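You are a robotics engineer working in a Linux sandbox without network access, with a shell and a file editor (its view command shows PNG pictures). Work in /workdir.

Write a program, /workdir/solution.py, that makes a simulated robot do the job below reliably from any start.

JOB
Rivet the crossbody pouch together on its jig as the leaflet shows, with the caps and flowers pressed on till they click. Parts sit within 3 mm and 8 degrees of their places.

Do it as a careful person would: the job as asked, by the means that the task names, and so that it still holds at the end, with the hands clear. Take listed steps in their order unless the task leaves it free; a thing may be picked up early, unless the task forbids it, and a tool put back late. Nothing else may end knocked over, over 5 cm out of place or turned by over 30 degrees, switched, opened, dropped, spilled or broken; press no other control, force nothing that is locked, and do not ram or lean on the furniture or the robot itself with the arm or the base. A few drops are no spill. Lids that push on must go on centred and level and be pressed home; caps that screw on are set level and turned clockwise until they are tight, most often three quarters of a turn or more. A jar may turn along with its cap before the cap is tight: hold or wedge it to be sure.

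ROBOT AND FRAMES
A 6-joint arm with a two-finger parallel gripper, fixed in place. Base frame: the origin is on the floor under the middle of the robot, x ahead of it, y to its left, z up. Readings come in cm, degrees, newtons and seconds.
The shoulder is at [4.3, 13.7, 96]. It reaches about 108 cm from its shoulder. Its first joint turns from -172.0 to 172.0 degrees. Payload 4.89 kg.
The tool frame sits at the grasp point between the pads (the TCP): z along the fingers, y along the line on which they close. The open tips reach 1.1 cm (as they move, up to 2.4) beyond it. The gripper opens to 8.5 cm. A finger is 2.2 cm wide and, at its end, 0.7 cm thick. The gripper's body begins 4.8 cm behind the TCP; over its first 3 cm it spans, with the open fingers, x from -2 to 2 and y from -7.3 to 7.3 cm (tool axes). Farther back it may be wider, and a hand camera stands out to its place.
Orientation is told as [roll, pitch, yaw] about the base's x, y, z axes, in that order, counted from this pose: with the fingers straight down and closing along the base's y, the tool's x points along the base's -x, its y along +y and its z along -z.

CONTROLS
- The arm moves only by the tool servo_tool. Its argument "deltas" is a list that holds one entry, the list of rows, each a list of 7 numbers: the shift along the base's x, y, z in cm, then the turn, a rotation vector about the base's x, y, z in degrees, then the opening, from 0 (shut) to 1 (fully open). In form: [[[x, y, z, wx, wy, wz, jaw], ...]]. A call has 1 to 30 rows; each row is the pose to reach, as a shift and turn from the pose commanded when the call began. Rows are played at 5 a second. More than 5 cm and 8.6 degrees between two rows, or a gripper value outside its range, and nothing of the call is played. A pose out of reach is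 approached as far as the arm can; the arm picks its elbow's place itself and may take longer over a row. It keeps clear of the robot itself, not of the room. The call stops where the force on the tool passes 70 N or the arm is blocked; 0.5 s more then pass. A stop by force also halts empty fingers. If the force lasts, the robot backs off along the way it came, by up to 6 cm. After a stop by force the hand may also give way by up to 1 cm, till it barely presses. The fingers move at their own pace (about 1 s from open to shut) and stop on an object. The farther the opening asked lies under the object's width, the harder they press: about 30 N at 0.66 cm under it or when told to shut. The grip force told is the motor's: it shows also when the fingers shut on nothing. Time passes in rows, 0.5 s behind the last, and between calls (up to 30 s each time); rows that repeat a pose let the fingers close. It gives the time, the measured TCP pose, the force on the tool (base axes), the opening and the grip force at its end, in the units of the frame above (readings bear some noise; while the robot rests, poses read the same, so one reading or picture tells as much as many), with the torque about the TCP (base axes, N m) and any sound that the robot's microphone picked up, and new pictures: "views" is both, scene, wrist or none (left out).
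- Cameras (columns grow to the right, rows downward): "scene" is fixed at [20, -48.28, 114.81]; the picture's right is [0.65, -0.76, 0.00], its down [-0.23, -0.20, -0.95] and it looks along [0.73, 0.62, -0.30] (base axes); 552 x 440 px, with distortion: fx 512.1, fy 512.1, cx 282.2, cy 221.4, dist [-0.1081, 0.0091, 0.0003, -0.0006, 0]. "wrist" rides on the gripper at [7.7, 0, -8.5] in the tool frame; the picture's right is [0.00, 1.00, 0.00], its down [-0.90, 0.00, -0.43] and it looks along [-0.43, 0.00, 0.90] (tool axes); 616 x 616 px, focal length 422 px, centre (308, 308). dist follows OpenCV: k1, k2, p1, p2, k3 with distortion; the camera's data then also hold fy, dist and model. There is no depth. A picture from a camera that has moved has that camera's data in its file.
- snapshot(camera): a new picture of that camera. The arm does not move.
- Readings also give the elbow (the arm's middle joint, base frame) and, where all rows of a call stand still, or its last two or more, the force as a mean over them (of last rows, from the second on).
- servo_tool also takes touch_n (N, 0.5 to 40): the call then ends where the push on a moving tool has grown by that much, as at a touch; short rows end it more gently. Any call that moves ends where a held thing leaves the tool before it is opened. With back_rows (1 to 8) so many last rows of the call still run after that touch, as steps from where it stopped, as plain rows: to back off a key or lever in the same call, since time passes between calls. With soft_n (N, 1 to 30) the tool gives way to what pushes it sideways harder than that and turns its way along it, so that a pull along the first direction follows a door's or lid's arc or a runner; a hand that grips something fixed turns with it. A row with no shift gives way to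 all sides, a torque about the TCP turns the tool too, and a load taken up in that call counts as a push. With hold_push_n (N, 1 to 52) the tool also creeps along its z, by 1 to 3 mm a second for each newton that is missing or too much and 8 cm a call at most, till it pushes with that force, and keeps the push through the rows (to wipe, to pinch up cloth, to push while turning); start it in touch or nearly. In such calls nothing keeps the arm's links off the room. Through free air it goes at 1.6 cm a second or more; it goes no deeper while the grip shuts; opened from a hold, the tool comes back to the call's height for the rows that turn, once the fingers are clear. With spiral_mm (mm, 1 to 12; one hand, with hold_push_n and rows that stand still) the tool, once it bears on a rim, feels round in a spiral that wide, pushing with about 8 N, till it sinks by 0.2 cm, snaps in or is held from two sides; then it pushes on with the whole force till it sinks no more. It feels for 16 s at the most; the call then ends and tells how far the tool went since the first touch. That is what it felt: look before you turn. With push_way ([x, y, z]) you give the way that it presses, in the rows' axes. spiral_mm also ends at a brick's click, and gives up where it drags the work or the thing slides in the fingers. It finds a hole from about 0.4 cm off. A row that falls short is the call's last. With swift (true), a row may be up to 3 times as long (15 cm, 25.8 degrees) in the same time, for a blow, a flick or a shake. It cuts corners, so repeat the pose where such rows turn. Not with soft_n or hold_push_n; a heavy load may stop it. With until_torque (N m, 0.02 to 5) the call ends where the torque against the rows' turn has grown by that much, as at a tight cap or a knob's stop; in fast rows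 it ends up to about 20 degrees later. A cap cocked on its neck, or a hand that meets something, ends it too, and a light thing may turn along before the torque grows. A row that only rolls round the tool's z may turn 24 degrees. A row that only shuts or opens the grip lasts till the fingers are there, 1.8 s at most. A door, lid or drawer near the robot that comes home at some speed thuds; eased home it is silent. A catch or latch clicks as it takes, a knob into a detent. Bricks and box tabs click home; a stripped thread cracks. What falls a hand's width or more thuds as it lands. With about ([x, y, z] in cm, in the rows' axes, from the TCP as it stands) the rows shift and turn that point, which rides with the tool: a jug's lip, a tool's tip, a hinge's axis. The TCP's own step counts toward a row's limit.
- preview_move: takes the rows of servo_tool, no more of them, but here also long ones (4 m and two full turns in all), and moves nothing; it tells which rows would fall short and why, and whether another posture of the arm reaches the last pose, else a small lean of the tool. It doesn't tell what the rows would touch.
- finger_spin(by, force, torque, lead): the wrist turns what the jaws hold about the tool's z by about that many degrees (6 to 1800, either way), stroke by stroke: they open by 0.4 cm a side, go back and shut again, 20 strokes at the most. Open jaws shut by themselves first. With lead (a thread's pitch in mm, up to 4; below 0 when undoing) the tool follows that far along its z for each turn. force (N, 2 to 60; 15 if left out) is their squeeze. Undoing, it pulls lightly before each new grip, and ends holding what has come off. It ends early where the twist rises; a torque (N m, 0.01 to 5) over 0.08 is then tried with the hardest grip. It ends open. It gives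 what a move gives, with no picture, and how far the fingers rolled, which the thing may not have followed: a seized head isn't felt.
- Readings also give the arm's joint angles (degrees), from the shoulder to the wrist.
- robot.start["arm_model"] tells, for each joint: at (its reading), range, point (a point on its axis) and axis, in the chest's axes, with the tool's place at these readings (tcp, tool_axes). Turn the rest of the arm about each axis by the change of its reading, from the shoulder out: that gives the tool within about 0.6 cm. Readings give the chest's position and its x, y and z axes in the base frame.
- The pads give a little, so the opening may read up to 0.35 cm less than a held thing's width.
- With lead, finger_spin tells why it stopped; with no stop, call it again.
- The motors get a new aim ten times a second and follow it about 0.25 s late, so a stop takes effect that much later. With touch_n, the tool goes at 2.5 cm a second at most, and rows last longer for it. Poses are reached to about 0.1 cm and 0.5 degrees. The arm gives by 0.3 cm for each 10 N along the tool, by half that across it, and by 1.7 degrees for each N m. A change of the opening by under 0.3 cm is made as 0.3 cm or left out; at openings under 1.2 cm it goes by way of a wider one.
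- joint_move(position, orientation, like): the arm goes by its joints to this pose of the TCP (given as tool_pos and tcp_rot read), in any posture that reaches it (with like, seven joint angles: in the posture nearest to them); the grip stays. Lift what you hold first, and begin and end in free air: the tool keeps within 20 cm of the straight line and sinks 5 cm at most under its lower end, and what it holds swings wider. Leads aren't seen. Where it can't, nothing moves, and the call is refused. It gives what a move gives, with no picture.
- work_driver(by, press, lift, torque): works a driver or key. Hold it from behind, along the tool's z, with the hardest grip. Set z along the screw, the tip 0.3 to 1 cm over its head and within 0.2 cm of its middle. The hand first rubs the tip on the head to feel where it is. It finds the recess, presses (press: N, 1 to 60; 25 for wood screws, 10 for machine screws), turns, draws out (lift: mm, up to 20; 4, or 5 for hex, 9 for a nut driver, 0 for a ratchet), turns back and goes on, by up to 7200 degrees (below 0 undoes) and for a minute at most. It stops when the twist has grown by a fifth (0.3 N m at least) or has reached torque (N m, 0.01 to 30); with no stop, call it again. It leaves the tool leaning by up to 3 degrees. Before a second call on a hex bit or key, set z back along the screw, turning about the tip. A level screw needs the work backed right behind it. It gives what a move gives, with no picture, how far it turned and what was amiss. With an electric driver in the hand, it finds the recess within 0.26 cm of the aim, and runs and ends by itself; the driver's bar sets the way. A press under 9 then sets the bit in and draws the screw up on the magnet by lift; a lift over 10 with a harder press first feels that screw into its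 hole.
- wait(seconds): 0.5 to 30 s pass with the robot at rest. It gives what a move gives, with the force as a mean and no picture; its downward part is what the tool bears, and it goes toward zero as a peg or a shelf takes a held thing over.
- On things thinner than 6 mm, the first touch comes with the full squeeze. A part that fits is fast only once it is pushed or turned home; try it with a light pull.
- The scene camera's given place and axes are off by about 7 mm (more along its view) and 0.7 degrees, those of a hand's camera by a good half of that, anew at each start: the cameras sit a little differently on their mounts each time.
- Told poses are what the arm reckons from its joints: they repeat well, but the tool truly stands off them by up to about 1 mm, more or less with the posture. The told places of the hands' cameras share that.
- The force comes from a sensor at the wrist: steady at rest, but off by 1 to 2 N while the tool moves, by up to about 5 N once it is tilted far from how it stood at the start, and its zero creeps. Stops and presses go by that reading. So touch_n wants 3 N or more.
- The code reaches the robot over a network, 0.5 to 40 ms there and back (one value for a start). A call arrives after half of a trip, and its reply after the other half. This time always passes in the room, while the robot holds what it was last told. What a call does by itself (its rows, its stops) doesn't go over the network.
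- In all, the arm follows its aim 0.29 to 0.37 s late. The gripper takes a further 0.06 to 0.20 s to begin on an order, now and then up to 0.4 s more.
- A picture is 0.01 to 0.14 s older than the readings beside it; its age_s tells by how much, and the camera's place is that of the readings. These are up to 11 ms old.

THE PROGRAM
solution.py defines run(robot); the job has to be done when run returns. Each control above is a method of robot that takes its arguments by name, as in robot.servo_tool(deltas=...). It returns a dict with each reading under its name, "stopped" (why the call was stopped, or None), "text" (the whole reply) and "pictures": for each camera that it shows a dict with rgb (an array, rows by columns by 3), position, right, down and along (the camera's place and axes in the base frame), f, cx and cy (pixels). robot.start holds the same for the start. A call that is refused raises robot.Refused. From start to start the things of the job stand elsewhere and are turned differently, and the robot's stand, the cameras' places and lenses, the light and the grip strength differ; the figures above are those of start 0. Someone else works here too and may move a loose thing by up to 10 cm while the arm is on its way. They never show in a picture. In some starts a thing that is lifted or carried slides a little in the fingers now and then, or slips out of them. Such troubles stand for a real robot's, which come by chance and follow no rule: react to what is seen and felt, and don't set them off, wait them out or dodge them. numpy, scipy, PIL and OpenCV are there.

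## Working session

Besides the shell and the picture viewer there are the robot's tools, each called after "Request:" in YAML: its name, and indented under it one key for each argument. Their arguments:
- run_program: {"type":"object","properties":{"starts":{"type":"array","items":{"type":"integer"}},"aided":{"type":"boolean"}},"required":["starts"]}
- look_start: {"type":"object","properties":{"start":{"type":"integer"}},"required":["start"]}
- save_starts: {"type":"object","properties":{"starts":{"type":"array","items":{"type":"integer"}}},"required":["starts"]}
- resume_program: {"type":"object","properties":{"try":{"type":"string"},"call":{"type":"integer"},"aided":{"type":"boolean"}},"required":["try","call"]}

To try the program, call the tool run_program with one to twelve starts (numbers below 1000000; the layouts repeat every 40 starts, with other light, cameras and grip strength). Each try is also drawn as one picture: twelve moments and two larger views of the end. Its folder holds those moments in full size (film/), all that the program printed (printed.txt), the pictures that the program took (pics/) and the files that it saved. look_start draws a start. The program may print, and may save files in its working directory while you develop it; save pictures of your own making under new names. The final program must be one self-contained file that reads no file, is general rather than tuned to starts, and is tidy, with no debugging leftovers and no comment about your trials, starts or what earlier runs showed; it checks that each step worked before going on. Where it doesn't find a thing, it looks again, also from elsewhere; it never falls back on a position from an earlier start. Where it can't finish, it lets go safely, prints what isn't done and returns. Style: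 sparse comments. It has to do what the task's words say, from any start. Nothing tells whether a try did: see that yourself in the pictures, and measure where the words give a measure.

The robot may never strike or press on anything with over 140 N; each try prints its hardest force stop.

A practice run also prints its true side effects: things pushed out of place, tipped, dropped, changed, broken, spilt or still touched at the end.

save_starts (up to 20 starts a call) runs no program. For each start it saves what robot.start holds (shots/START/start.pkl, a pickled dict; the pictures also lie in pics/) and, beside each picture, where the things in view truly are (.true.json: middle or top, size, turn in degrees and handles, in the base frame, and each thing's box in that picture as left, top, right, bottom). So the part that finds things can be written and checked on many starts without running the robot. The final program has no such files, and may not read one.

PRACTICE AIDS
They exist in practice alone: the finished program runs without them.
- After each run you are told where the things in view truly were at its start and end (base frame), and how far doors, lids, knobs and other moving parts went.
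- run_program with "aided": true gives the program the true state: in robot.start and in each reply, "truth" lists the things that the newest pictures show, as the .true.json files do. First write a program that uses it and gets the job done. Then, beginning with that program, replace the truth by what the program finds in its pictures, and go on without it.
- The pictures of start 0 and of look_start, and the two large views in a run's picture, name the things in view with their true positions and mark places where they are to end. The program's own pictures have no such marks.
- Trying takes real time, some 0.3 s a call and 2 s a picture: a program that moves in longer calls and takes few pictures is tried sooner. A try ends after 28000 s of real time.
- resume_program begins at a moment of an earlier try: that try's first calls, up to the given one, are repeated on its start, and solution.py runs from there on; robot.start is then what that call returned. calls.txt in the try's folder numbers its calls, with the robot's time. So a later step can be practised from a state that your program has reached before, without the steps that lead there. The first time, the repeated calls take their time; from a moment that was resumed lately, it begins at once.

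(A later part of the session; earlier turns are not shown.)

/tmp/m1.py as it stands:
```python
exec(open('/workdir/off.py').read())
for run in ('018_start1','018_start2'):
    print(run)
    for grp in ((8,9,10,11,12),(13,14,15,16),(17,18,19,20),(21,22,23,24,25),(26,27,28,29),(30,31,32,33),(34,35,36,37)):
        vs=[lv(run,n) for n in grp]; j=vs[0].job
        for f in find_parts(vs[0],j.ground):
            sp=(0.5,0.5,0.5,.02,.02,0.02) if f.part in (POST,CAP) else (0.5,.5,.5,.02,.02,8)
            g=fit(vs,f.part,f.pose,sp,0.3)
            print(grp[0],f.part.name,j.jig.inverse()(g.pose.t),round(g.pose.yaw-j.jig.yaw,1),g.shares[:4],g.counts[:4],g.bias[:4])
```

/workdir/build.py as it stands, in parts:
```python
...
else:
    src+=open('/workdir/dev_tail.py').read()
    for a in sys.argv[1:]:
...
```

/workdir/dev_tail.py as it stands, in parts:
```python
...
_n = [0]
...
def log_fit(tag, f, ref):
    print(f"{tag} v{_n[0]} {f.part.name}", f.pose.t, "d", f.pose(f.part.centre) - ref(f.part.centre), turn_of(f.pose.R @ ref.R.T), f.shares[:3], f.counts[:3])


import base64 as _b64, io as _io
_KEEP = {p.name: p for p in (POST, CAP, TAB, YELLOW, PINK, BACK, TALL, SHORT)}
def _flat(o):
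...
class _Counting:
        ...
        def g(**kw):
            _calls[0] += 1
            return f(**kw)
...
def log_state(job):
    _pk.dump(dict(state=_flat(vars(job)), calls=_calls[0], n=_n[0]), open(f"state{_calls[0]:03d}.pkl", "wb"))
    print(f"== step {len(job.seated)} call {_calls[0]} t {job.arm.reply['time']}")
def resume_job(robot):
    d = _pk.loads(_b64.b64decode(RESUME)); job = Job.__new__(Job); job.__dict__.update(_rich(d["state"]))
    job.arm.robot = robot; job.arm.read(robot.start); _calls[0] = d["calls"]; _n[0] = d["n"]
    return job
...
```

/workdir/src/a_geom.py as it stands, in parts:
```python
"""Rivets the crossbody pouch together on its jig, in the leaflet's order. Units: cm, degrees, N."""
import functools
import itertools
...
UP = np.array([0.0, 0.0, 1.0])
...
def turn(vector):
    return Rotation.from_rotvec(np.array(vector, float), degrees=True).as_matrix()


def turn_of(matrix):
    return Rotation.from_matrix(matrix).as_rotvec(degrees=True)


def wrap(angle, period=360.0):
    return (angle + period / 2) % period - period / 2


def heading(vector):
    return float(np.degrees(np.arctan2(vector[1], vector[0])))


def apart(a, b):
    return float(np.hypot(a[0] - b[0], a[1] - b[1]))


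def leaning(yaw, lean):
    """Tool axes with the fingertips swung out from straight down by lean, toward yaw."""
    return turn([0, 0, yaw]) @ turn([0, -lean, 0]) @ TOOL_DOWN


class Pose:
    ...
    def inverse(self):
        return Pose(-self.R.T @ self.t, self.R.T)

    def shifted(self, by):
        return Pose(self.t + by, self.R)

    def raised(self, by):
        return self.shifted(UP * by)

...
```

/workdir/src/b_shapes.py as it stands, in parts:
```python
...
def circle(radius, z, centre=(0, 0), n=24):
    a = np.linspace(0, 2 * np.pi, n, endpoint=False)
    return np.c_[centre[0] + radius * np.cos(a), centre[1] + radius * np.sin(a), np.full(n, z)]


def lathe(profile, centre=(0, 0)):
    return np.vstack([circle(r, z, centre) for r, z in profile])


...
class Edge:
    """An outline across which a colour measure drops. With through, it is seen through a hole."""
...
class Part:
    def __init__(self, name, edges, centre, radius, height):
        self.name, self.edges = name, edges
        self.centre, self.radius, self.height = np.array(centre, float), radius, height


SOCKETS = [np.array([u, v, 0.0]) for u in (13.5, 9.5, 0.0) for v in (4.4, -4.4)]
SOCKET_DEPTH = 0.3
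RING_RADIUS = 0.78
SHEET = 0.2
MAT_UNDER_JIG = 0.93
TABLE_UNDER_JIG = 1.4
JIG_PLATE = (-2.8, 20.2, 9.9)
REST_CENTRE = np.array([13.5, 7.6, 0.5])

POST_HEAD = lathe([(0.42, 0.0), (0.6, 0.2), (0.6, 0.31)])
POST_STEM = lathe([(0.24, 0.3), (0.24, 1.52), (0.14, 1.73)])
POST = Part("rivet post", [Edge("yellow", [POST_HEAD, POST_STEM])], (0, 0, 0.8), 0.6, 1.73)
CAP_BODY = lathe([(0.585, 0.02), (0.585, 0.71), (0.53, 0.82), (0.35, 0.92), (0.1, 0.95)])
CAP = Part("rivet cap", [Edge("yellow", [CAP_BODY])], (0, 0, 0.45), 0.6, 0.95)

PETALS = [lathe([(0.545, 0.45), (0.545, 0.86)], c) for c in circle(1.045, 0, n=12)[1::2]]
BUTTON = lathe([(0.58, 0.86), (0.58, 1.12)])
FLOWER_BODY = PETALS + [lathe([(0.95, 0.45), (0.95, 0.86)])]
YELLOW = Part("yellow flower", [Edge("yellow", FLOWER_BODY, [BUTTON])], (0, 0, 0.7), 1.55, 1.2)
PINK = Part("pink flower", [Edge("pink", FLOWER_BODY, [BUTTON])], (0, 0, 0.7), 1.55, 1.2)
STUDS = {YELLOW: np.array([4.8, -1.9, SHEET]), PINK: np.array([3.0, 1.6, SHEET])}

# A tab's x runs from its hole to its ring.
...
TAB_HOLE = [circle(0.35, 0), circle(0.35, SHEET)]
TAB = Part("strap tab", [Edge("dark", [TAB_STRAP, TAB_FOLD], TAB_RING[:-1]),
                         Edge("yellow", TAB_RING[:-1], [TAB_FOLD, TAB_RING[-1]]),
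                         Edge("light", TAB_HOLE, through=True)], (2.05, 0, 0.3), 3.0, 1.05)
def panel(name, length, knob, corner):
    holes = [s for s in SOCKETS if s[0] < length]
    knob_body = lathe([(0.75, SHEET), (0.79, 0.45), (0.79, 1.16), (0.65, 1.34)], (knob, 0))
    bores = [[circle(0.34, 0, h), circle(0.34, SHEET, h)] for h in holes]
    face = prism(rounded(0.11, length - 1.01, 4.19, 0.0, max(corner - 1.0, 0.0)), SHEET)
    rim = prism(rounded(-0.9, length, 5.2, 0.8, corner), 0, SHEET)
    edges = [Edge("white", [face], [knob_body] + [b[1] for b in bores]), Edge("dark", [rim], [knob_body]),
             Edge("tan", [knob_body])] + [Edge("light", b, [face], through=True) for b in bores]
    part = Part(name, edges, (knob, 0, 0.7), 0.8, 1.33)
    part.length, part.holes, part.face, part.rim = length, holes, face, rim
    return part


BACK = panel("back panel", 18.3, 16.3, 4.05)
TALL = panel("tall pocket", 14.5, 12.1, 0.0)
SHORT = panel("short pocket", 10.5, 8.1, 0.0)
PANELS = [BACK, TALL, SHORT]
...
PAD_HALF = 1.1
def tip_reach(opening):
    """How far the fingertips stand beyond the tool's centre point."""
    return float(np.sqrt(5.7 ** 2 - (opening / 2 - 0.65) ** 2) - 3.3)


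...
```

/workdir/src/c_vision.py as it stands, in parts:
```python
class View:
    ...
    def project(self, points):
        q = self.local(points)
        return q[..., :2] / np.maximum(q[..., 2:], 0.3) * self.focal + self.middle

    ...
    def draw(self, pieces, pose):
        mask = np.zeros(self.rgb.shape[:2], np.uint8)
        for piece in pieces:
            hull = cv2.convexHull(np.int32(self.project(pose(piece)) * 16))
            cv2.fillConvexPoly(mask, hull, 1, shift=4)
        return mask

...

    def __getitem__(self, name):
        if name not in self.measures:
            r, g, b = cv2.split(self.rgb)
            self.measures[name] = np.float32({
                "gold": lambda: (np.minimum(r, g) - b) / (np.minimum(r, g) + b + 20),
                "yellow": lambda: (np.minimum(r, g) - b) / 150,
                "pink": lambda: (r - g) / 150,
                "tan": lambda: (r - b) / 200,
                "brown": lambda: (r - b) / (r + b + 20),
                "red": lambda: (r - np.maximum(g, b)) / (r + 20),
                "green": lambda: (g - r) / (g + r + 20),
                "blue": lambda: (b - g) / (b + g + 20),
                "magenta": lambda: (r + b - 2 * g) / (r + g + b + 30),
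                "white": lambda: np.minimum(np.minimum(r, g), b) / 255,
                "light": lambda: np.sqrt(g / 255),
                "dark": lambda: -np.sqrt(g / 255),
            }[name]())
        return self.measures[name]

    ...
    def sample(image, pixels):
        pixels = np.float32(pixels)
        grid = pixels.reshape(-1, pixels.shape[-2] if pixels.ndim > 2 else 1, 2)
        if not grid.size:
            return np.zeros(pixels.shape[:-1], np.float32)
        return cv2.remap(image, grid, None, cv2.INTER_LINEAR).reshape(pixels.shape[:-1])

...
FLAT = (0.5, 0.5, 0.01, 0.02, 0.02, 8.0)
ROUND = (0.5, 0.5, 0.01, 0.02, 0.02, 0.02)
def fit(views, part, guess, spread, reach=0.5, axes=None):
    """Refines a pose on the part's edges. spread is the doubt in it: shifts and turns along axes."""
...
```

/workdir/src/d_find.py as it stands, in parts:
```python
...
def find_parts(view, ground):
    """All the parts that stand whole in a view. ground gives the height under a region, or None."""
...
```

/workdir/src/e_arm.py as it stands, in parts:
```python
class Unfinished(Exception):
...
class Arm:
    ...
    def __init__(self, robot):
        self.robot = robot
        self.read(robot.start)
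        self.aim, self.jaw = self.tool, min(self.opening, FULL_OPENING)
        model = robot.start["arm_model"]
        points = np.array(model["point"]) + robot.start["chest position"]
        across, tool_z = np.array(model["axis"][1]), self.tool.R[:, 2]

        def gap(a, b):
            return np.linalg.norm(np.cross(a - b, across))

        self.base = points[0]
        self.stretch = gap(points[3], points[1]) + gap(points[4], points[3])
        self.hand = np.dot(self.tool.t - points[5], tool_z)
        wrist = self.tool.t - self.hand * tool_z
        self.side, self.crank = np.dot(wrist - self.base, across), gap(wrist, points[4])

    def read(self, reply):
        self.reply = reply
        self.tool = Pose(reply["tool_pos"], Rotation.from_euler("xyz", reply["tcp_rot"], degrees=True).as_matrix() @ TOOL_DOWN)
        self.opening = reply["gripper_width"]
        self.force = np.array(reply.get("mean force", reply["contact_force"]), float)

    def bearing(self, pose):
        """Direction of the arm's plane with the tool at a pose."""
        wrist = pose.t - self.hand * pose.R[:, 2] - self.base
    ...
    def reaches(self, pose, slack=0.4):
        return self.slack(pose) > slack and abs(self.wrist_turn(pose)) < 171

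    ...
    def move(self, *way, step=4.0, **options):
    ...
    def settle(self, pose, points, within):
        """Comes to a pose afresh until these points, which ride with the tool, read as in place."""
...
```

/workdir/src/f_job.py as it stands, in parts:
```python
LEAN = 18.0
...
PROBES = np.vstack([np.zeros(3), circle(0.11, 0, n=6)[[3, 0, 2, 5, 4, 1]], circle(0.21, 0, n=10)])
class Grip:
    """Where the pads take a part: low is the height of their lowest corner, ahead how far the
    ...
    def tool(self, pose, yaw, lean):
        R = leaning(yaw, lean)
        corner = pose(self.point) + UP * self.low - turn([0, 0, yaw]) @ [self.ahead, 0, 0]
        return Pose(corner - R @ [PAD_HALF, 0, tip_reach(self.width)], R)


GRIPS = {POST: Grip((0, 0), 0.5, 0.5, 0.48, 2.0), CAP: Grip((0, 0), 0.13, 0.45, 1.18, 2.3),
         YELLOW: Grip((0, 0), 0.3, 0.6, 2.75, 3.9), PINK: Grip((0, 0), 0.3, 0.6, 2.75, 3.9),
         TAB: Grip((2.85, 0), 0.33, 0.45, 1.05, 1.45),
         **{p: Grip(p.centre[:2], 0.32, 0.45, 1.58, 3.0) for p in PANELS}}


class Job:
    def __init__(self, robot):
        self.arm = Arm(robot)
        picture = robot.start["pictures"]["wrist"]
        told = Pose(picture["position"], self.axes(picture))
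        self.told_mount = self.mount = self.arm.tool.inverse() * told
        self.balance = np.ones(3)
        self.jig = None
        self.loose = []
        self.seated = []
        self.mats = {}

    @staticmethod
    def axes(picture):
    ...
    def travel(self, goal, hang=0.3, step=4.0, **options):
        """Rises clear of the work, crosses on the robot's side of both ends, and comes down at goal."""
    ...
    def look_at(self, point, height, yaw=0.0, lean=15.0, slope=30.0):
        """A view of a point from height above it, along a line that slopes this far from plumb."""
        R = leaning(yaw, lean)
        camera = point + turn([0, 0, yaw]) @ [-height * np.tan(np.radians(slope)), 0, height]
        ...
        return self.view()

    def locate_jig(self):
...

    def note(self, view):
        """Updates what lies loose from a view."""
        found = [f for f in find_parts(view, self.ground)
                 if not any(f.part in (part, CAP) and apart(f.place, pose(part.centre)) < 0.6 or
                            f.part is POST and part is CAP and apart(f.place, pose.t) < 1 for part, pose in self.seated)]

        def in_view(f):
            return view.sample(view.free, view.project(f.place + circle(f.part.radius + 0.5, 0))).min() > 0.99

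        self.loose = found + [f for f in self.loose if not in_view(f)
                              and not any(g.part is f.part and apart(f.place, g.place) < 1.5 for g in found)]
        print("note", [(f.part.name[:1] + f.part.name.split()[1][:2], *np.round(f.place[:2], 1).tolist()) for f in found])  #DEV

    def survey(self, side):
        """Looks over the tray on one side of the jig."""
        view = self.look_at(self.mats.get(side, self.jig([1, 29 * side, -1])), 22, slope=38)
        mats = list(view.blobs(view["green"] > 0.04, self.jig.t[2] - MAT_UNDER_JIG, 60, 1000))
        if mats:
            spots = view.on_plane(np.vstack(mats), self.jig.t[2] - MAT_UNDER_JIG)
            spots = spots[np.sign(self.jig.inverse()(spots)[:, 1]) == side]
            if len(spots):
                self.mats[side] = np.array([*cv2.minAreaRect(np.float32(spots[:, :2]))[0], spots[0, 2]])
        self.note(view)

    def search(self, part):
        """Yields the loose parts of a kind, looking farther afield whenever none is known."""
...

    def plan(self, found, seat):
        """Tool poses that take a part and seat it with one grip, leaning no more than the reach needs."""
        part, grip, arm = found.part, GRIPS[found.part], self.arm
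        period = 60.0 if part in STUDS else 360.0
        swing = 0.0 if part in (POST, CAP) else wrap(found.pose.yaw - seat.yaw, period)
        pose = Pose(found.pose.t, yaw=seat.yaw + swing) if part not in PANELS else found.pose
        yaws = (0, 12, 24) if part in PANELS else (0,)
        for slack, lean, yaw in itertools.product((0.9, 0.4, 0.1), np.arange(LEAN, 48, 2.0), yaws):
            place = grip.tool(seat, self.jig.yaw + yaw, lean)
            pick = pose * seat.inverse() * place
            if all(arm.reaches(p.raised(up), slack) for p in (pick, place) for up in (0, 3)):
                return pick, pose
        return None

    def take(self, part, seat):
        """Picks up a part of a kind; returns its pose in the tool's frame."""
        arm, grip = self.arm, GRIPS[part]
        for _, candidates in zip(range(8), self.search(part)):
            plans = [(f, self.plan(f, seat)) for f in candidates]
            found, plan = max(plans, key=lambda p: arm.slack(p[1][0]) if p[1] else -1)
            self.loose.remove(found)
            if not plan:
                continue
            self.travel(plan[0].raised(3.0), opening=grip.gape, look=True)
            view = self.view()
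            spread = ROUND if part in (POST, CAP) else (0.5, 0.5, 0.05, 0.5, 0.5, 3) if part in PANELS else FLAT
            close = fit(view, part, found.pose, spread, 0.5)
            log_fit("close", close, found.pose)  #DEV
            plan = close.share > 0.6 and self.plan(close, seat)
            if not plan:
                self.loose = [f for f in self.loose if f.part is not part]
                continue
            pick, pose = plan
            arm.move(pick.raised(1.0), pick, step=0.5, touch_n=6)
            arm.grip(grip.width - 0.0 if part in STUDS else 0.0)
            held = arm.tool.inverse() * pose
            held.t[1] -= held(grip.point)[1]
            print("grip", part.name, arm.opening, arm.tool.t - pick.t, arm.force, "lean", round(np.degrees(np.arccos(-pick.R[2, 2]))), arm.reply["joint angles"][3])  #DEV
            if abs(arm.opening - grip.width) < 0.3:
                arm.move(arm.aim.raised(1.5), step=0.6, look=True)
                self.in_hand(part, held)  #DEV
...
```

View /tmp/a.png

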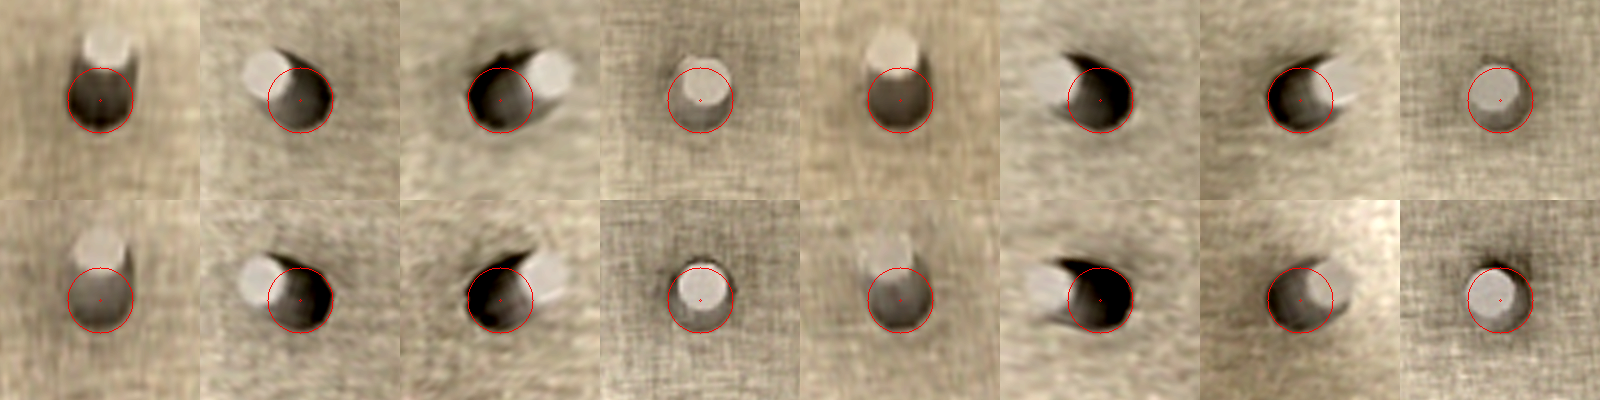

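```bash
cd /workdir && grep -h -m3 "heard" runs/014*/printed.txt runs/017*/printed.txt | head; grep -n "press\|laid\|probe" runs/014*/printed.txt | sed -n '1,60p' | cut -c1-170; head -c 900 runs/014*/calls.txt; ls runs | tail -5
```

```text
   ! 286.2 ['heard: snap'] [-1.5 -1.2 13.5]
   ! 323.9 ['heard: snap'] [-1.2  0.2 13.3]
   ! 367.4 ['heard: snap'] [-0.4  0.  14.1]
   ! 534.2 ['heard: snap'] [-3.6  0.1 16.3]
   ! 597.5 ['heard: snap'] [0.9 0.1 0.1]
8:  probe [0. 0. 0.] [0.   0.   0.51] [-0.02  0.03  0.19] [-0.02 -0.13  0.01] [-2.4  0.4  4.8]
9:  probe [-0.11  0.    0.  ] [0.02 0.01 0.46] [0.02 0.02 0.03] [-0.02 -0.13  0.01] [-0.9  0.5  1.9]
10:laid rivet post [0.02 0.02 0.03] [-0.02 -0.13  0.01] [-0.9  0.5  1.9]
17:  probe [0. 0. 0.] [-0.04 -0.    0.51] [-0.04  0.02  0.01] [ 0.03 -0.08  0.01] [-0.9  1.   1.1]
18:laid rivet post [-0.04  0.02  0.01] [ 0.03 -0.08  0.01] [-0.9  1.   1.1]
25:  probe [0. 0. 0.] [ 0.04 -0.01  0.54] [ 0.02 -0.01  0.19] [ 0.03  0.02 -0.  ] [-2.9  0.2  4.8]
26:  probe [-0.11  0.    0.  ] [0.04 0.01 0.56] [ 0.02 -0.01  0.  ] [ 0.03  0.02 -0.  ] [0.1 0.9 2.9]
27:laid rivet post [ 0.02 -0.01  0.  ] [ 0.03  0.02 -0.  ] [0.1 0.9 2.9]
34:  probe [0. 0. 0.] [ 0.01 -0.    0.48] [ 0.   -0.   -0.01] [ 0.02 -0.16  0.  ] [-0.2  0.4  1.2]
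35:laid rivet post [ 0.   -0.   -0.01] [ 0.02 -0.16  0.  ] [-0.2  0.4  1.2]
42:  probe [0. 0. 0.] [ 0.01 -0.04  0.47] [-0.03 -0.01  0.17] [ 0.01 -0.02  0.01] [-3.   0.7  5.2]
43:  probe [-0.11  0.    0.  ] [-0.03  0.    0.52] [-0.   -0.02  0.01] [ 0.01 -0.02  0.01] [0.2 0.1 1.4]
44:laid rivet post [-0.   -0.02  0.01] [ 0.01 -0.02  0.01] [0.2 0.1 1.4]
51:  probe [0. 0. 0.] [0.02 0.02 0.48] [ 0.03  0.04 -0.  ] [-0.   -0.06  0.03] [-0.7  0.4  1.3]
52:laid rivet post [ 0.03  0.04 -0.  ] [-0.   -0.06  0.03] [-0.7  0.4  1.3]
60:  probe [0. 0. 0.] [-0.02  0.    1.58] [-0.02  0.01  0.91] [ 0.2  -0.1  -0.01] [-1.9  0.7 -0.6]
61:laid back panel [-0.01  0.    0.03] [ 0.09 -0.05 -0.06] [-1.   0.8  0.5]
68:  probe [0. 0. 0.] [-0.03 -0.03  1.44] [-0.02 -0.02  0.66] [-0.14  0.19 -0.17] [-0.9  0.5  0.3]
69:laid tall pocket [-0.01  0.01  0.04] [ 0.05  0.19 -0.11] [-0.6  0.5  1.2]
76:  probe [0. 0. 0.] [-0.02  0.04  1.19] [-0.02 -0.01  0.51] [ 0.13  0.05 -0.02] [-0.1  0.9  0.1]
77:laid short pocket [-0.01  0.01  0.1 ] [ 0.13  0.05 -0.02] [-0.1  1.   2.6]
84:  probe [0. 0. 0.] [-0.01 -0.05  1.24] [-0.02 -0.06  0.58] [ 0.02 -0.22  0.05] [-0.3  0.1  0.2]
85:laid strap tab [-0.03 -0.08  0.11] [ 0.02 -0.22  0.05] [0.2 0.3 1.3]
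92:  probe [0. 0. 0.] [ 0.01 -0.    1.24] [ 0.01 -0.    0.48] [-0.27 -0.02  0.05] [-0.9  0.7  0.6]
93:laid strap tab [ 0.02 -0.01  0.13] [-0.17 -0.12 -0.02] [-1.   0.9  2.8]
100:  press rivet cap 0.88 [0.03 0.01 0.82] [-0.1  0.4  0. ] 1.21
101:  press rivet cap 0.73 [ 0.02 -0.    0.72] [-0.4 -0.2 -0.3] 1.21
102:  press rivet cap 0.58 [ 0.03 -0.    0.53] [-0.3 -0.1 -0.1] 1.21
103:  press rivet cap 0.43 [0.02 0.01 0.43] [-0.7 -0.1  0.1] 1.21
104:  press rivet cap 0.28 [ 0.02 -0.    0.29] [-0.5 -0.2  1.2] 1.21
105:  press rivet cap 0.13 [ 0.03 -0.    0.27] [-0.6 -0.1  3.1] 1.21
106:  press rivet cap -0.02 [ 0.04 -0.    0.25] [-0.4  0.   5. ] 1.21
107:  press rivet cap -0.17 [0.07 0.01 0.24] [-0.9 -0.1  6.2] 1.21
108:  press rivet cap -0.32 [ 0.07 -0.05  0.25] [-0.4  0.2  9. ] 1.21
109:  press rivet cap -0.47 [ 0.08 -0.    0.24] [-0.6 -0.8 10.5] 1.21
110:  press rivet cap -0.62 [ 0.08 -0.04  0.22] [-0.6  0.3 13.5] 1.21
112:  press rivet cap -0.77 [0.06 0.02 0.11] [-1.5 -1.2 13.5] 1.21
113:  press rivet cap -0.92 [0.05 0.01 0.1 ] [-0.7  0.8 15.1] 1.21
114:  press rivet cap -1.07 [ 0.08 -0.01 -0.01] [-1.3  1.2 16.7] 1.21
115:  press rivet cap -1.22 [ 0.07 -0.01 -0.02] [-0.1 -0.3 18.3] 1.21
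116:  press rivet cap -1.37 [ 0.08 -0.01 -0.05] [-2.5  0.9 21. ] 1.21
117:  press rivet cap -1.52 [ 0.07 -0.01 -0.05] [-1.2 -0.4 22.7] 1.21
118:  press rivet cap -1.67 [ 0.08 -0.01 -0.06] [-3.2  0.7 24.4] 1.21
119:  press rivet cap -1.82 [ 0.06 -0.02 -0.08] [-2.5 -0.7 27.1] 1.21
120:  press rivet cap -1.97 [ 0.06 -0.02 -0.08] [-2.9 -0.6 28.8] 1.21
121:  press rivet cap -2.12 [ 0.07 -0.02 -0.09] [-5.3  0.4 31.7] 1.21
128:  press rivet cap 0.88 [ 0.04 -0.01  0.91] [-0.3  0.1 -0.1] 1.21
129:  press rivet cap 0.73 [0.06 0.01 0.73] [-0.9  0.4 -0.5] 1.21
130:  press rivet cap 0.58 [ 0.05 -0.    0.64] [-1.   0.1 -0.5] 1.21
131:  press rivet cap 0.43 [0.05 0.01 0.43] [-0.2  0.   0. ] 1.21
132:  press rivet cap 0.28 [ 0.04 -0.    0.33] [-0.7  0.1  0.2] 1.21
133:  press rivet cap 0.13 [ 0.05 -0.    0.3 ] [-0.7  0.3  2.9] 1.21
134:  press rivet cap -0.02 [ 0.07 -0.    0.28] [-0.8  0.3  4.6] 1.21
135:  press rivet cap -0.17 [ 0.05 -0.03  0.28] [-0.4  0.8  6. ] 1.21
136:  press rivet cap -0.32 [0.09 0.01 0.26] [-1.4  0.2  9. ] 1.21
137:  press rivet cap -0.47 [0.05 0.01 0.25] [-0.3  0.2 10.2] 1.21
138:  press rivet cap -0.62 [ 0.11 -0.    0.24] [-1.7  0.2 11.9] 1.21
140:  press rivet cap -0.77 [ 0.08 -0.01  0.13] [-1.2  0.2 13.3] 1.21
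141:  press rivet cap -0.92 [ 0.09 -0.02  0.12] [-1.9  1.3 14.8] 1.21
142:  press rivet cap -1.07 [ 0.07 -0.01  0.06] [-0.6  0.2 16.1] 1.21
1 1.6 s servo_tool
2 4.3 s servo_tool
3 7.2 s servo_tool
4 11.9 s servo_tool
5 15.4 s servo_tool
6 17.5 s servo_tool
7 20.8 s servo_tool
8 23.5 s servo_tool
9 25.6 s servo_tool
10 27.1 s servo_tool
11 28.6 s servo_tool
12 32.8 s servo_tool
13 34.1 s servo_tool
14 35.7 s servo_tool
15 36.9 s servo_tool
16 38.3 s servo_tool
17 39.9 s servo_tool
18 41.2 s servo_tool
19 42.8 s servo_tool
20 46.1 s servo_tool
21 48.4 s servo_tool
22 50.2 s servo_tool
23 51.6 s servo_tool
24 55.6 s servo_tool
25 56.9 s servo_tool
26 58.3 s servo_tool
27 59.7 s servo_tool
28 61.1 s servo_tool
29 62.7 s servo_tool
30 64.0 s servo_tool
31 65.7 s servo_tool
32 68.7 s servo_tool
33 70.8 s servo_tool
34 72.4 s servo_tool
35 73.8 s servo_tool
36 78.4 s servo_tool
37 79.7 s servo_tool
38 81.1 s servo_tool
39 82.7 s servo_tool
40 83.9 s servo_tool
41 85.2 s servo_tool
42 86.8 s servo_tool
43 88.5 s servo_tool
44 90.0 s015_start0
016_start0
017_start0
018_start1
018_start2
```

```bash
cd /workdir && cp -r src src_v1 && python3 - <<'E'
import re
p='src/b_shapes.py'; s=open(p).read()
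s=s.replace('SHEET = 0.2\nMAT_UNDER_JIG = 0.93','SHEET = 0.23\nMAT_UNDER_JIG = 0.88')
s=s.replace('''POST_HEAD = lathe([(0.42, 0.0), (0.6, 0.2), (0.6, 0.31)])
POST_STEM = lathe([(0.24, 0.3), (0.24, 1.52), (0.14, 1.73)])
POST = Part("rivet post", [Edge("yellow", [POST_HEAD, POST_STEM])], (0, 0, 0.8), 0.6, 1.73)
''','''RING = Part("socket ring", [Edge("pink", [circle(0.86, 0, n=36)]), Edge("-pink", [circle(0.72, 0, n=36)])], (0, 0, 0), 0.9, 0)
POST_HEAD = lathe([(0.45, 0.0), (0.605, 0.13), (0.605, 0.24)])
POST_STEM = lathe([(0.247, 0.23), (0.247, 1.45), (0.147, 1.66)])
POST = Part("rivet post", [Edge("yellow", [POST_HEAD, POST_STEM])], (0, 0, 0.8), 0.6, 1.66)
POST_TIP = Part("post's tip", [Edge("yellow", [lathe([(0.247, 1.0), (0.247, 1.45), (0.147, 1.66)])], [circle(0.3, 0.95)])],
                (0, 0, 1.4), 0.25, 1.66)
''')
s=s.replace('''PETALS = [lathe([(0.545, 0.45), (0.545, 0.86)], c) for c in circle(1.045, 0, n=12)[1::2]]
BUTTON = lathe([(0.58, 0.86), (0.58, 1.12)])
FLOWER_BODY = PETALS + [lathe([(0.95, 0.45), (0.95, 0.86)])]
YELLOW = Part("yellow flower", [Edge("yellow", FLOWER_BODY, [BUTTON])], (0, 0, 0.7), 1.55, 1.2)
PINK = Part("pink flower", [Edge("pink", FLOWER_BODY, [BUTTON])], (0, 0, 0.7), 1.55, 1.2)
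STUDS = {YELLOW: np.array([4.8, -1.9, SHEET]), PINK: np.array([3.0, 1.6, SHEET])}
''','''PETALS = [lathe([(0.535, 0.4), (0.535, 0.81)], c) for c in circle(1.045, 0, n=12)[1::2]]
BUTTON = lathe([(0.58, 0.81), (0.58, 1.1)])
FLOWER_BODY = PETALS + [lathe([(0.95, 0.4), (0.95, 0.81)])]
YELLOW = Part("yellow flower", [Edge("yellow", FLOWER_BODY, [BUTTON])], (0, 0, 0.7), 1.55, 1.17)
PINK = Part("pink flower", [Edge("pink", FLOWER_BODY, [BUTTON])], (0, 0, 0.7), 1.55, 1.17)
STUDS = {YELLOW: np.array([4.7, -1.9, SHEET]), PINK: np.array([2.9, 1.6, SHEET])}
STUD_HEIGHT = 0.5
''')
s=s.replace('''        self.centre, self.radius, self.height = np.array(centre, float), radius, height
''','''        self.centre, self.radius, self.height = np.array(centre, float), radius, height
        self.holes = np.zeros((1, 3))

    @property
    def pieces(self):
        return [piece for edge in self.edges for piece in edge.pieces]

    def squashed(self, ratio):
        edges = [Edge(e.measure, *([p * [1, ratio, 1] for p in group] for group in (e.pieces, e.cover))) for e in self.edges]
        return Part(self.name, edges, self.centre, self.radius, self.height)
''')
s=s.replace("part.length, part.holes, part.face, part.rim = length, holes, face, rim","part.length, part.holes = length, np.array(holes)")
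s=s.replace('Edge("dark", [TAB','Edge("-light", [TAB').replace('Edge("dark", [rim]','Edge("-light", [rim]')
open(p,'w').write(s)
p='src/c_vision.py'; s=open(p).read()
s=s.replace('''                "dark": lambda: -np.sqrt(g / 255),
''','')
s=s.replace('''    def __getitem__(self, name):
''','''    def without(self, things):
        """The same view with these placed parts blanked out."""
        other = copy.copy(self)
        for part, pose in things:
            other.free = other.free * (1 - cv2.dilate(self.draw(part.pieces, pose), np.ones((7, 7), np.uint8)))
        return other

    def __getitem__(self, name):
        if name.startswith("-"):
            return -self[name[1:]]
''')
open(p,'w').write(s)
p='src/a_geom.py'; s=open(p).read()
s=s.replace("import functools","import copy\nimport functools")
open(p,'w').write(s)
p='src/e_arm.py'; s=open(p).read()
s=s.replace('''        self.robot = robot
''','''        self.robot, self.clicks = robot, 0
''')
s=s.replace('''reply["contact_force"]), float)
''','''reply["contact_force"]), float)
        self.clicks += any(line.startswith("heard") and ("snap" in line or "click" in line)
                           for line in reply["text"].splitlines())
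''')
open(p,'w').write(s)

p='src/f_job.py'; s=open(p).read()
head=s[:s.index("    def note(self, view):")]
mid=s[s.index("    def survey(self, side):"):s.index("    def plan(self, found, seat):")]
head=head.replace("YELLOW: Grip((0, 0), 0.3, 0.6, 2.75, 3.9), PINK: Grip((0, 0), 0.3, 0.6, 2.75, 3.9),","YELLOW: Grip((0, 0), 0.25, 0.6, 2.3, 3.9), PINK: Grip((0, 0), 0.25, 0.6, 2.3, 3.9),")
head=head.replace("Grip((0, 0), 0.5, 0.5, 0.48, 2.0), CAP: Grip((0, 0), 0.13,","Grip((0, 0), 0.45, 0.5, 0.48, 2.0), CAP: Grip((0, 0), 0.13,")
head=head.replace("Grip((2.85, 0), 0.33,","Grip((2.85, 0), 0.28,").replace("p.centre[:2], 0.32,","p.centre[:2], 0.33,")
head=head.replace('''class Job:
''','''class Step:
    """A part and its seat on the jig. Over the seat, it meets its mate at the height entry and comes
    to rest at the height rest. The mark is a part that shows where the seat truly is."""

    def __init__(self, name, part, seat, entry, rest=0.0, mark=None, mark_at=None):
        self.name, self.part, self.seat, self.entry, self.rest = name, part, seat, entry, rest
        self.mark, self.mark_at = mark, mark_at


def leaflet(jig):
    posts = [jig * Pose(socket - UP * SOCKET_DEPTH) for socket in SOCKETS]
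    tip = POST.height - SOCKET_DEPTH
    for n, post in enumerate(posts, 1):
        yield Step(f"post {n}", POST, post, SOCKET_DEPTH, 0.0, RING, post.raised(SOCKET_DEPTH))
    for layer, part in enumerate(PANELS):
        yield Step(part.name, part, jig.raised(layer * SHEET), tip - layer * SHEET)
    for name, socket, post, yaw in zip(("left tab", "right tab"), SOCKETS, posts, (90, -90)):
        yield Step(name, TAB, jig * Pose(socket + UP * 2 * SHEET, yaw=yaw), tip - 2 * SHEET, 0.05, POST_TIP, post)
    for n, (socket, post) in enumerate(zip(SOCKETS, posts), 1):
        yield Step(f"cap {n}", CAP, jig * Pose(socket + UP * 3 * SHEET), tip - 3 * SHEET, 0.22, POST_TIP, post)
    pocket = jig.raised(2 * SHEET)
    for part, stud in STUDS.items():
        yield Step(part.name, part, pocket * Pose(stud), STUD_HEIGHT, 0.22, SHORT, pocket)


class Job:
''')
head=head.replace("        self.mats = {}\n","        self.mats = {}\n        self.lead = np.array([-0.05, 0.0, 0.0])\n")
new=head+'''    def note(self, view):
        """Updates what lies loose from a view."""
        view = view.without([(part, pose) for part, pose in self.seated if part not in PANELS])
        found = [f for f in find_parts(view, self.ground)
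                 if not any(f.part is part and apart(f.place, pose(part.centre)) < 1 for part, pose in self.seated)]

        def in_view(f):
            return view.sample(view.free, view.project(f.place + circle(f.part.radius + 0.5, 0))).min() > 0.99

        self.loose = found + [f for f in self.loose if not in_view(f)
                              and not any(g.part is f.part and apart(f.place, g.place) < 1.5 for g in found)]
        print("note", f"v{_n[0]}", [(f.part.name[:1] + f.part.name.split()[1][:2], *np.round(self.jig.inverse()(f.place)[:2], 1).tolist()) for f in found])  #DEV

    def forget(self, part):
        self.loose = [f for f in self.loose if f.part is not part]

'''+mid+'''    def plan(self, found, seat):
        """The tool pose that takes a part so that it can be seated, leaning no more than the reach needs."""
        part, grip, arm = found.part, GRIPS[found.part], self.arm
        period = 60.0 if part in STUDS else 360.0
        swing = 0.0 if part in (POST, CAP) else wrap(found.pose.yaw - seat.yaw, period)
        pose = Pose(found.pose.t, yaw=seat.yaw + swing) if part not in PANELS else found.pose
        yaws = (0, 12, 24) if part in PANELS else (0,)
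        for slack, lean, yaw in itertools.product((0.9, 0.4, 0.1), np.arange(LEAN, 48, 2.0), yaws):
            place = grip.tool(seat, self.jig.yaw + yaw, lean)
            pick = pose * seat.inverse() * place
            if all(arm.reaches(p.raised(up), slack) for p in (pick, place) for up in (0, 3)):
                return pick, pose
        return None

    def take(self, step):
        """Picks up a part for a step; returns its pose in the tool's frame."""
        arm, part, grip = self.arm, step.part, GRIPS[step.part]
        for _, candidates in zip(range(8), self.search(part)):
            plans = [(f, self.plan(f, step.seat)) for f in candidates]
            found, plan = max(plans, key=lambda p: arm.slack(p[1][0]) if p[1] else -1)
            self.loose.remove(found)
            if not plan:
                print("NOPLAN", part.name, found.pose.t, found.pose.yaw)  #DEV
                continue
            self.travel(plan[0].raised(3.0), opening=grip.gape, look=True)
            view = self.view()
            spread = ROUND if part in (POST, CAP) else (0.5, 0.5, 0.05, 0.5, 0.5, 3) if part in PANELS else FLAT
            close = fit(view, part, found.pose, spread, 0.5)
            log_fit("close", close, found.pose)  #DEV
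            plan = close.share > 0.6 and self.plan(close, step.seat)
            if not plan:
                print("GONE", part.name)  #DEV
                self.forget(part)
                continue
            pick, pose = plan
            arm.move(pick.raised(1.0), pick, step=0.5, touch_n=6)
            arm.grip(grip.width if part in STUDS else 0.0)
            held = arm.tool.inverse() * pose
            held.t[1] -= held(grip.point)[1]
            print("grip", part.name, arm.opening, arm.reply["grasp_force"], arm.tool.t - pick.t, arm.force, "lean", round(np.degrees(np.arccos(-pick.R[2, 2]))), arm.reply["joint angles"][3])  #DEV
            if abs(arm.opening - grip.width) < 0.3:
                return held
            print("MISSED", part.name)  #DEV
            arm.grip(grip.gape)
            self.forget(part)
        raise Unfinished(f"no {part.name} could be found and picked up")

    def in_hand(self, view, part, held):
        spread = (0.15, 0.1, 0.08, 1.0, 1.0, 2.0) if part in PANELS else (0.15, 0.04, 0.03, 0.5, 1.0, 1.0)
        shape = part.squashed(view.opening / 2.95) if part in STUDS else part
        found = fit(view, shape, view.tool * held, spread, 0.3, turn([0, 0, heading(view.tool.R[:, 1]) - 90]))
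        log_fit("hand", found, view.tool * held)  #DEV
        return found

    def true_seat(self, view, step):
        if step.mark:
            found = fit(view, step.mark, step.mark_at, (0.15, 0.15, 0.01, 0.02, 0.02, 1 if step.mark is SHORT else 0.02), 0.25)
            log_fit("mark", found, step.mark_at)  #DEV
            seat = found.pose * step.mark_at.inverse() * step.seat
            if found.share > 0.6 and found.counts[0] > 10 and apart(seat.t, step.seat.t) < 0.3:
                return seat
        return step.seat

    def lower(self, step, held, seat):
        """Lowers the held part onto its seat, feeling about while something is in its way."""
        arm, part = self.arm, step.part
        depth = max(step.entry - 0.45, step.rest)
        for offset in PROBES:
            goal = (seat * held.inverse()).shifted(offset + self.lead * (part is POST))
            start = goal.raised(step.entry + 0.2)
            arm.move(start, step=0.4)
            arm.settle(start, held(part.holes), 0.07 if part in PANELS else 0.045)
            miss = arm.tool.t - goal.t  #DEV
            arm.move(arm.aim.raised(depth - step.entry - 0.25), step=0.15)
            print("  probe", offset, miss, arm.tool.t - goal.t, turn_of(arm.tool.R @ goal.R.T), arm.force)  #DEV
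            if part in STUDS or arm.tool.t[2] - goal.t[2] < depth + 0.12:
                if depth > step.rest:
                    arm.move(arm.aim.raised(step.rest - depth + 0.05), step=0.2, touch_n=7)
                    print("  laid", arm.tool.t - goal.t, turn_of(arm.tool.R @ goal.R.T), arm.force)  #DEV
                if part is POST:
                    self.lead = self.lead + 0.5 * offset
                return True
        return False

    def push(self):
        """Pushes straight down, harder by degrees, until a click is heard."""
        arm = self.arm
        start, clicks = arm.aim, arm.clicks
        for depth in (1.0, 1.45, 1.9, 2.4):
            if arm.clicks > clicks or arm.force[2] > 27:
                break
            arm.move(start.raised(-depth), step=0.2)
            print("  push", depth, arm.tool.t - start.t, arm.force)  #DEV
        arm.move(start, step=0.4)
        return arm.clicks > clicks

    def press(self, part, pose):
        """Presses a part home with the shut fingertips."""
        arm, top = self.arm, pose([0, 0, part.height])
        for lean in range(0, 40, 6):
            R = leaning(self.jig.yaw, lean)
            goal = Pose(top - R @ [PAD_HALF * (lean > 0), 0, tip_reach(0)], R)
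            if arm.reaches(goal.raised(1.0)):
                break
        self.travel(goal.raised(1.0), opening=0.0)
        arm.settle(goal.raised(1.0), np.zeros((1, 3)), 0.08)
        arm.move(goal, step=0.3)
        print("  tips", lean, arm.tool.t - goal.t, arm.force)  #DEV
        clicked = self.push()
        arm.move(arm.aim.raised(2.0), step=0.8, opening=GRIPS[part].gape, look=True)
        return clicked

    def let_go(self, part):
        self.arm.grip(GRIPS[part].gape if part in STUDS else min(GRIPS[part].width + 0.7, GRIPS[part].gape))
        self.arm.move(self.arm.aim.raised(2.5), step=0.8, look=True)

    def inspect(self, step, seat):
        """Fits a part that was just let go, and tells whether it sits as it should."""
        part = step.part
        spread = {POST: (0.2, 0.2, 0.02, 8, 8, 0.1), CAP: (0.2, 0.2, 0.05, 3, 3, 0.1)}.get(part, (0.2, 0.2, 0.1, 2, 2, 4))
        found = fit(self.view(), part, seat, spread, 0.3)
        log_fit("after", found, seat)  #DEV
        return found, True

    def attempt(self, step):
        arm, part = self.arm, step.part
        held = self.take(step)
        arm.move(arm.aim.raised(1.5), step=0.6, look=True)  #DEV
        self.in_hand(self.view(), part, held)  #DEV
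        self.travel((step.seat * held.inverse()).raised(step.entry + 0.7), hang=GRIPS[part].low, step=2.5, look=True)
        view = self.view()
        found = self.in_hand(view, part, held)
        held = view.tool.inverse() * found.pose
        seat = self.true_seat(view.without([(part, found.pose)]), step)
        down = self.lower(step, held, seat)
        clicked = down and part is CAP and self.push()
        self.let_go(part)
        found, sits = self.inspect(step, seat.raised(step.rest * (part in (CAP, *STUDS) and not clicked)))
        if sits and part in (CAP, *STUDS) and not clicked:
            clicked = self.press(part, found.pose)
            found, sits = self.inspect(step, seat)
        if part in (CAP, *STUDS) and not clicked: print("NOCLICK")  #DEV
        return sits

    def do(self, step):
        for _ in range(5):
            try:
                if self.attempt(step):
                    self.seated.append((step.part, step.seat))
                    return
            except Dropped:
                spot = self.arm.tool.t
                print("DROPPED", step.name, self.jig.inverse()(spot))  #DEV
                self.forget(step.part)
                self.note(self.look_at(np.r_[spot[:2], self.jig.t[2]], 16, slope=38))
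        raise Unfinished(f"the {step.name} would not go into its place")

    def work(self):
        if not self.jig:
            self.locate_jig()
        for step in list(leaflet(self.jig))[len(self.seated):]:
            log_state(self)  #DEV
            self.do(step)
        self.look_at(self.jig([8, 0, 0]), 17)


def run(robot):
    job = Job(robot) if 'RESUME' not in globals() else resume_job(robot)
    try:
        job.work()
    except Unfinished as reason:
        print("Not done:", reason)
'''
open(p,'w').write(new)
p='dev_tail.py'; s=open(p).read()
s=s.replace("(POST, CAP, TAB, YELLOW, PINK, BACK, TALL, SHORT)}","(POST, CAP, TAB, YELLOW, PINK, BACK, TALL, SHORT, RING, POST_TIP)}")
open(p,'w').write(s)
E
python3 build.py && python3 /tmp/m1.py | awk 'NR%6==0' | head -24
```

```text
8 rivet post [ -0.786 -25.624  -0.899] 0.3 [0.912] [487] [0.206]
8 rivet cap [  7.573 -25.642  -0.882] 0.3 [0.78] [304] [0.131]
13 rivet post [ -0.774 -21.405  -0.891] 0.3 [0.965] [310] [0.183]
13 rivet cap [  7.64  -21.393  -0.894] 0.3 [0.858] [324] [-0.016]
17 rivet cap [  3.418 -17.19   -0.869] 0.3 [0.86] [301] [0.135]
21 rivet post [ -4.911 -25.686  -0.876] 0.3 [0.912] [476] [0.168]
26 short pocket [  2.005 -36.512  -0.877] 0.0 [0.918 0.97  0.687 0.931] [1641 1987  326   58] [-0.456 -0.988 -0.477  0.317]
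26 rivet cap [  7.705 -21.431  -0.85 ] 0.3 [0.979] [96] [-0.093]
8 rivet post [ -5.453 -23.613  -0.882] -0.1 [0.98] [406] [0.17]
8 rivet cap [  2.914 -24.086  -0.858] -0.1 [0.812] [426] [-0.04]
8 yellow flower [ 10.88  -22.963  -0.87 ] -3.6 [0.898] [449] [-0.32]
13 rivet cap [  3.172 -19.947  -0.883] -0.1 [0.892] [371] [0.223]
17 pink flower [ 11.265 -16.98   -0.93 ] -3.4 [0.905] [824] [-0.115]
17 rivet cap [  7.595 -15.971  -0.902] -0.1 [0.822] [388] [0.132]
21 rivet post [ -1.276 -23.861  -0.933] -0.1 [1.] [227] [0.194]
26 strap tab [ -5.141 -35.574  -0.903] -93.1 [0.667 0.876 0.562] [571 427 105] [-0.241 -0.076  0.259]
30 tall pocket [-4.156 21.039 -0.881] 1.4 [0.922 0.965 0.931 0.881] [1662 1839  305   59] [-0.468 -0.512 -0.336  0.081]
```

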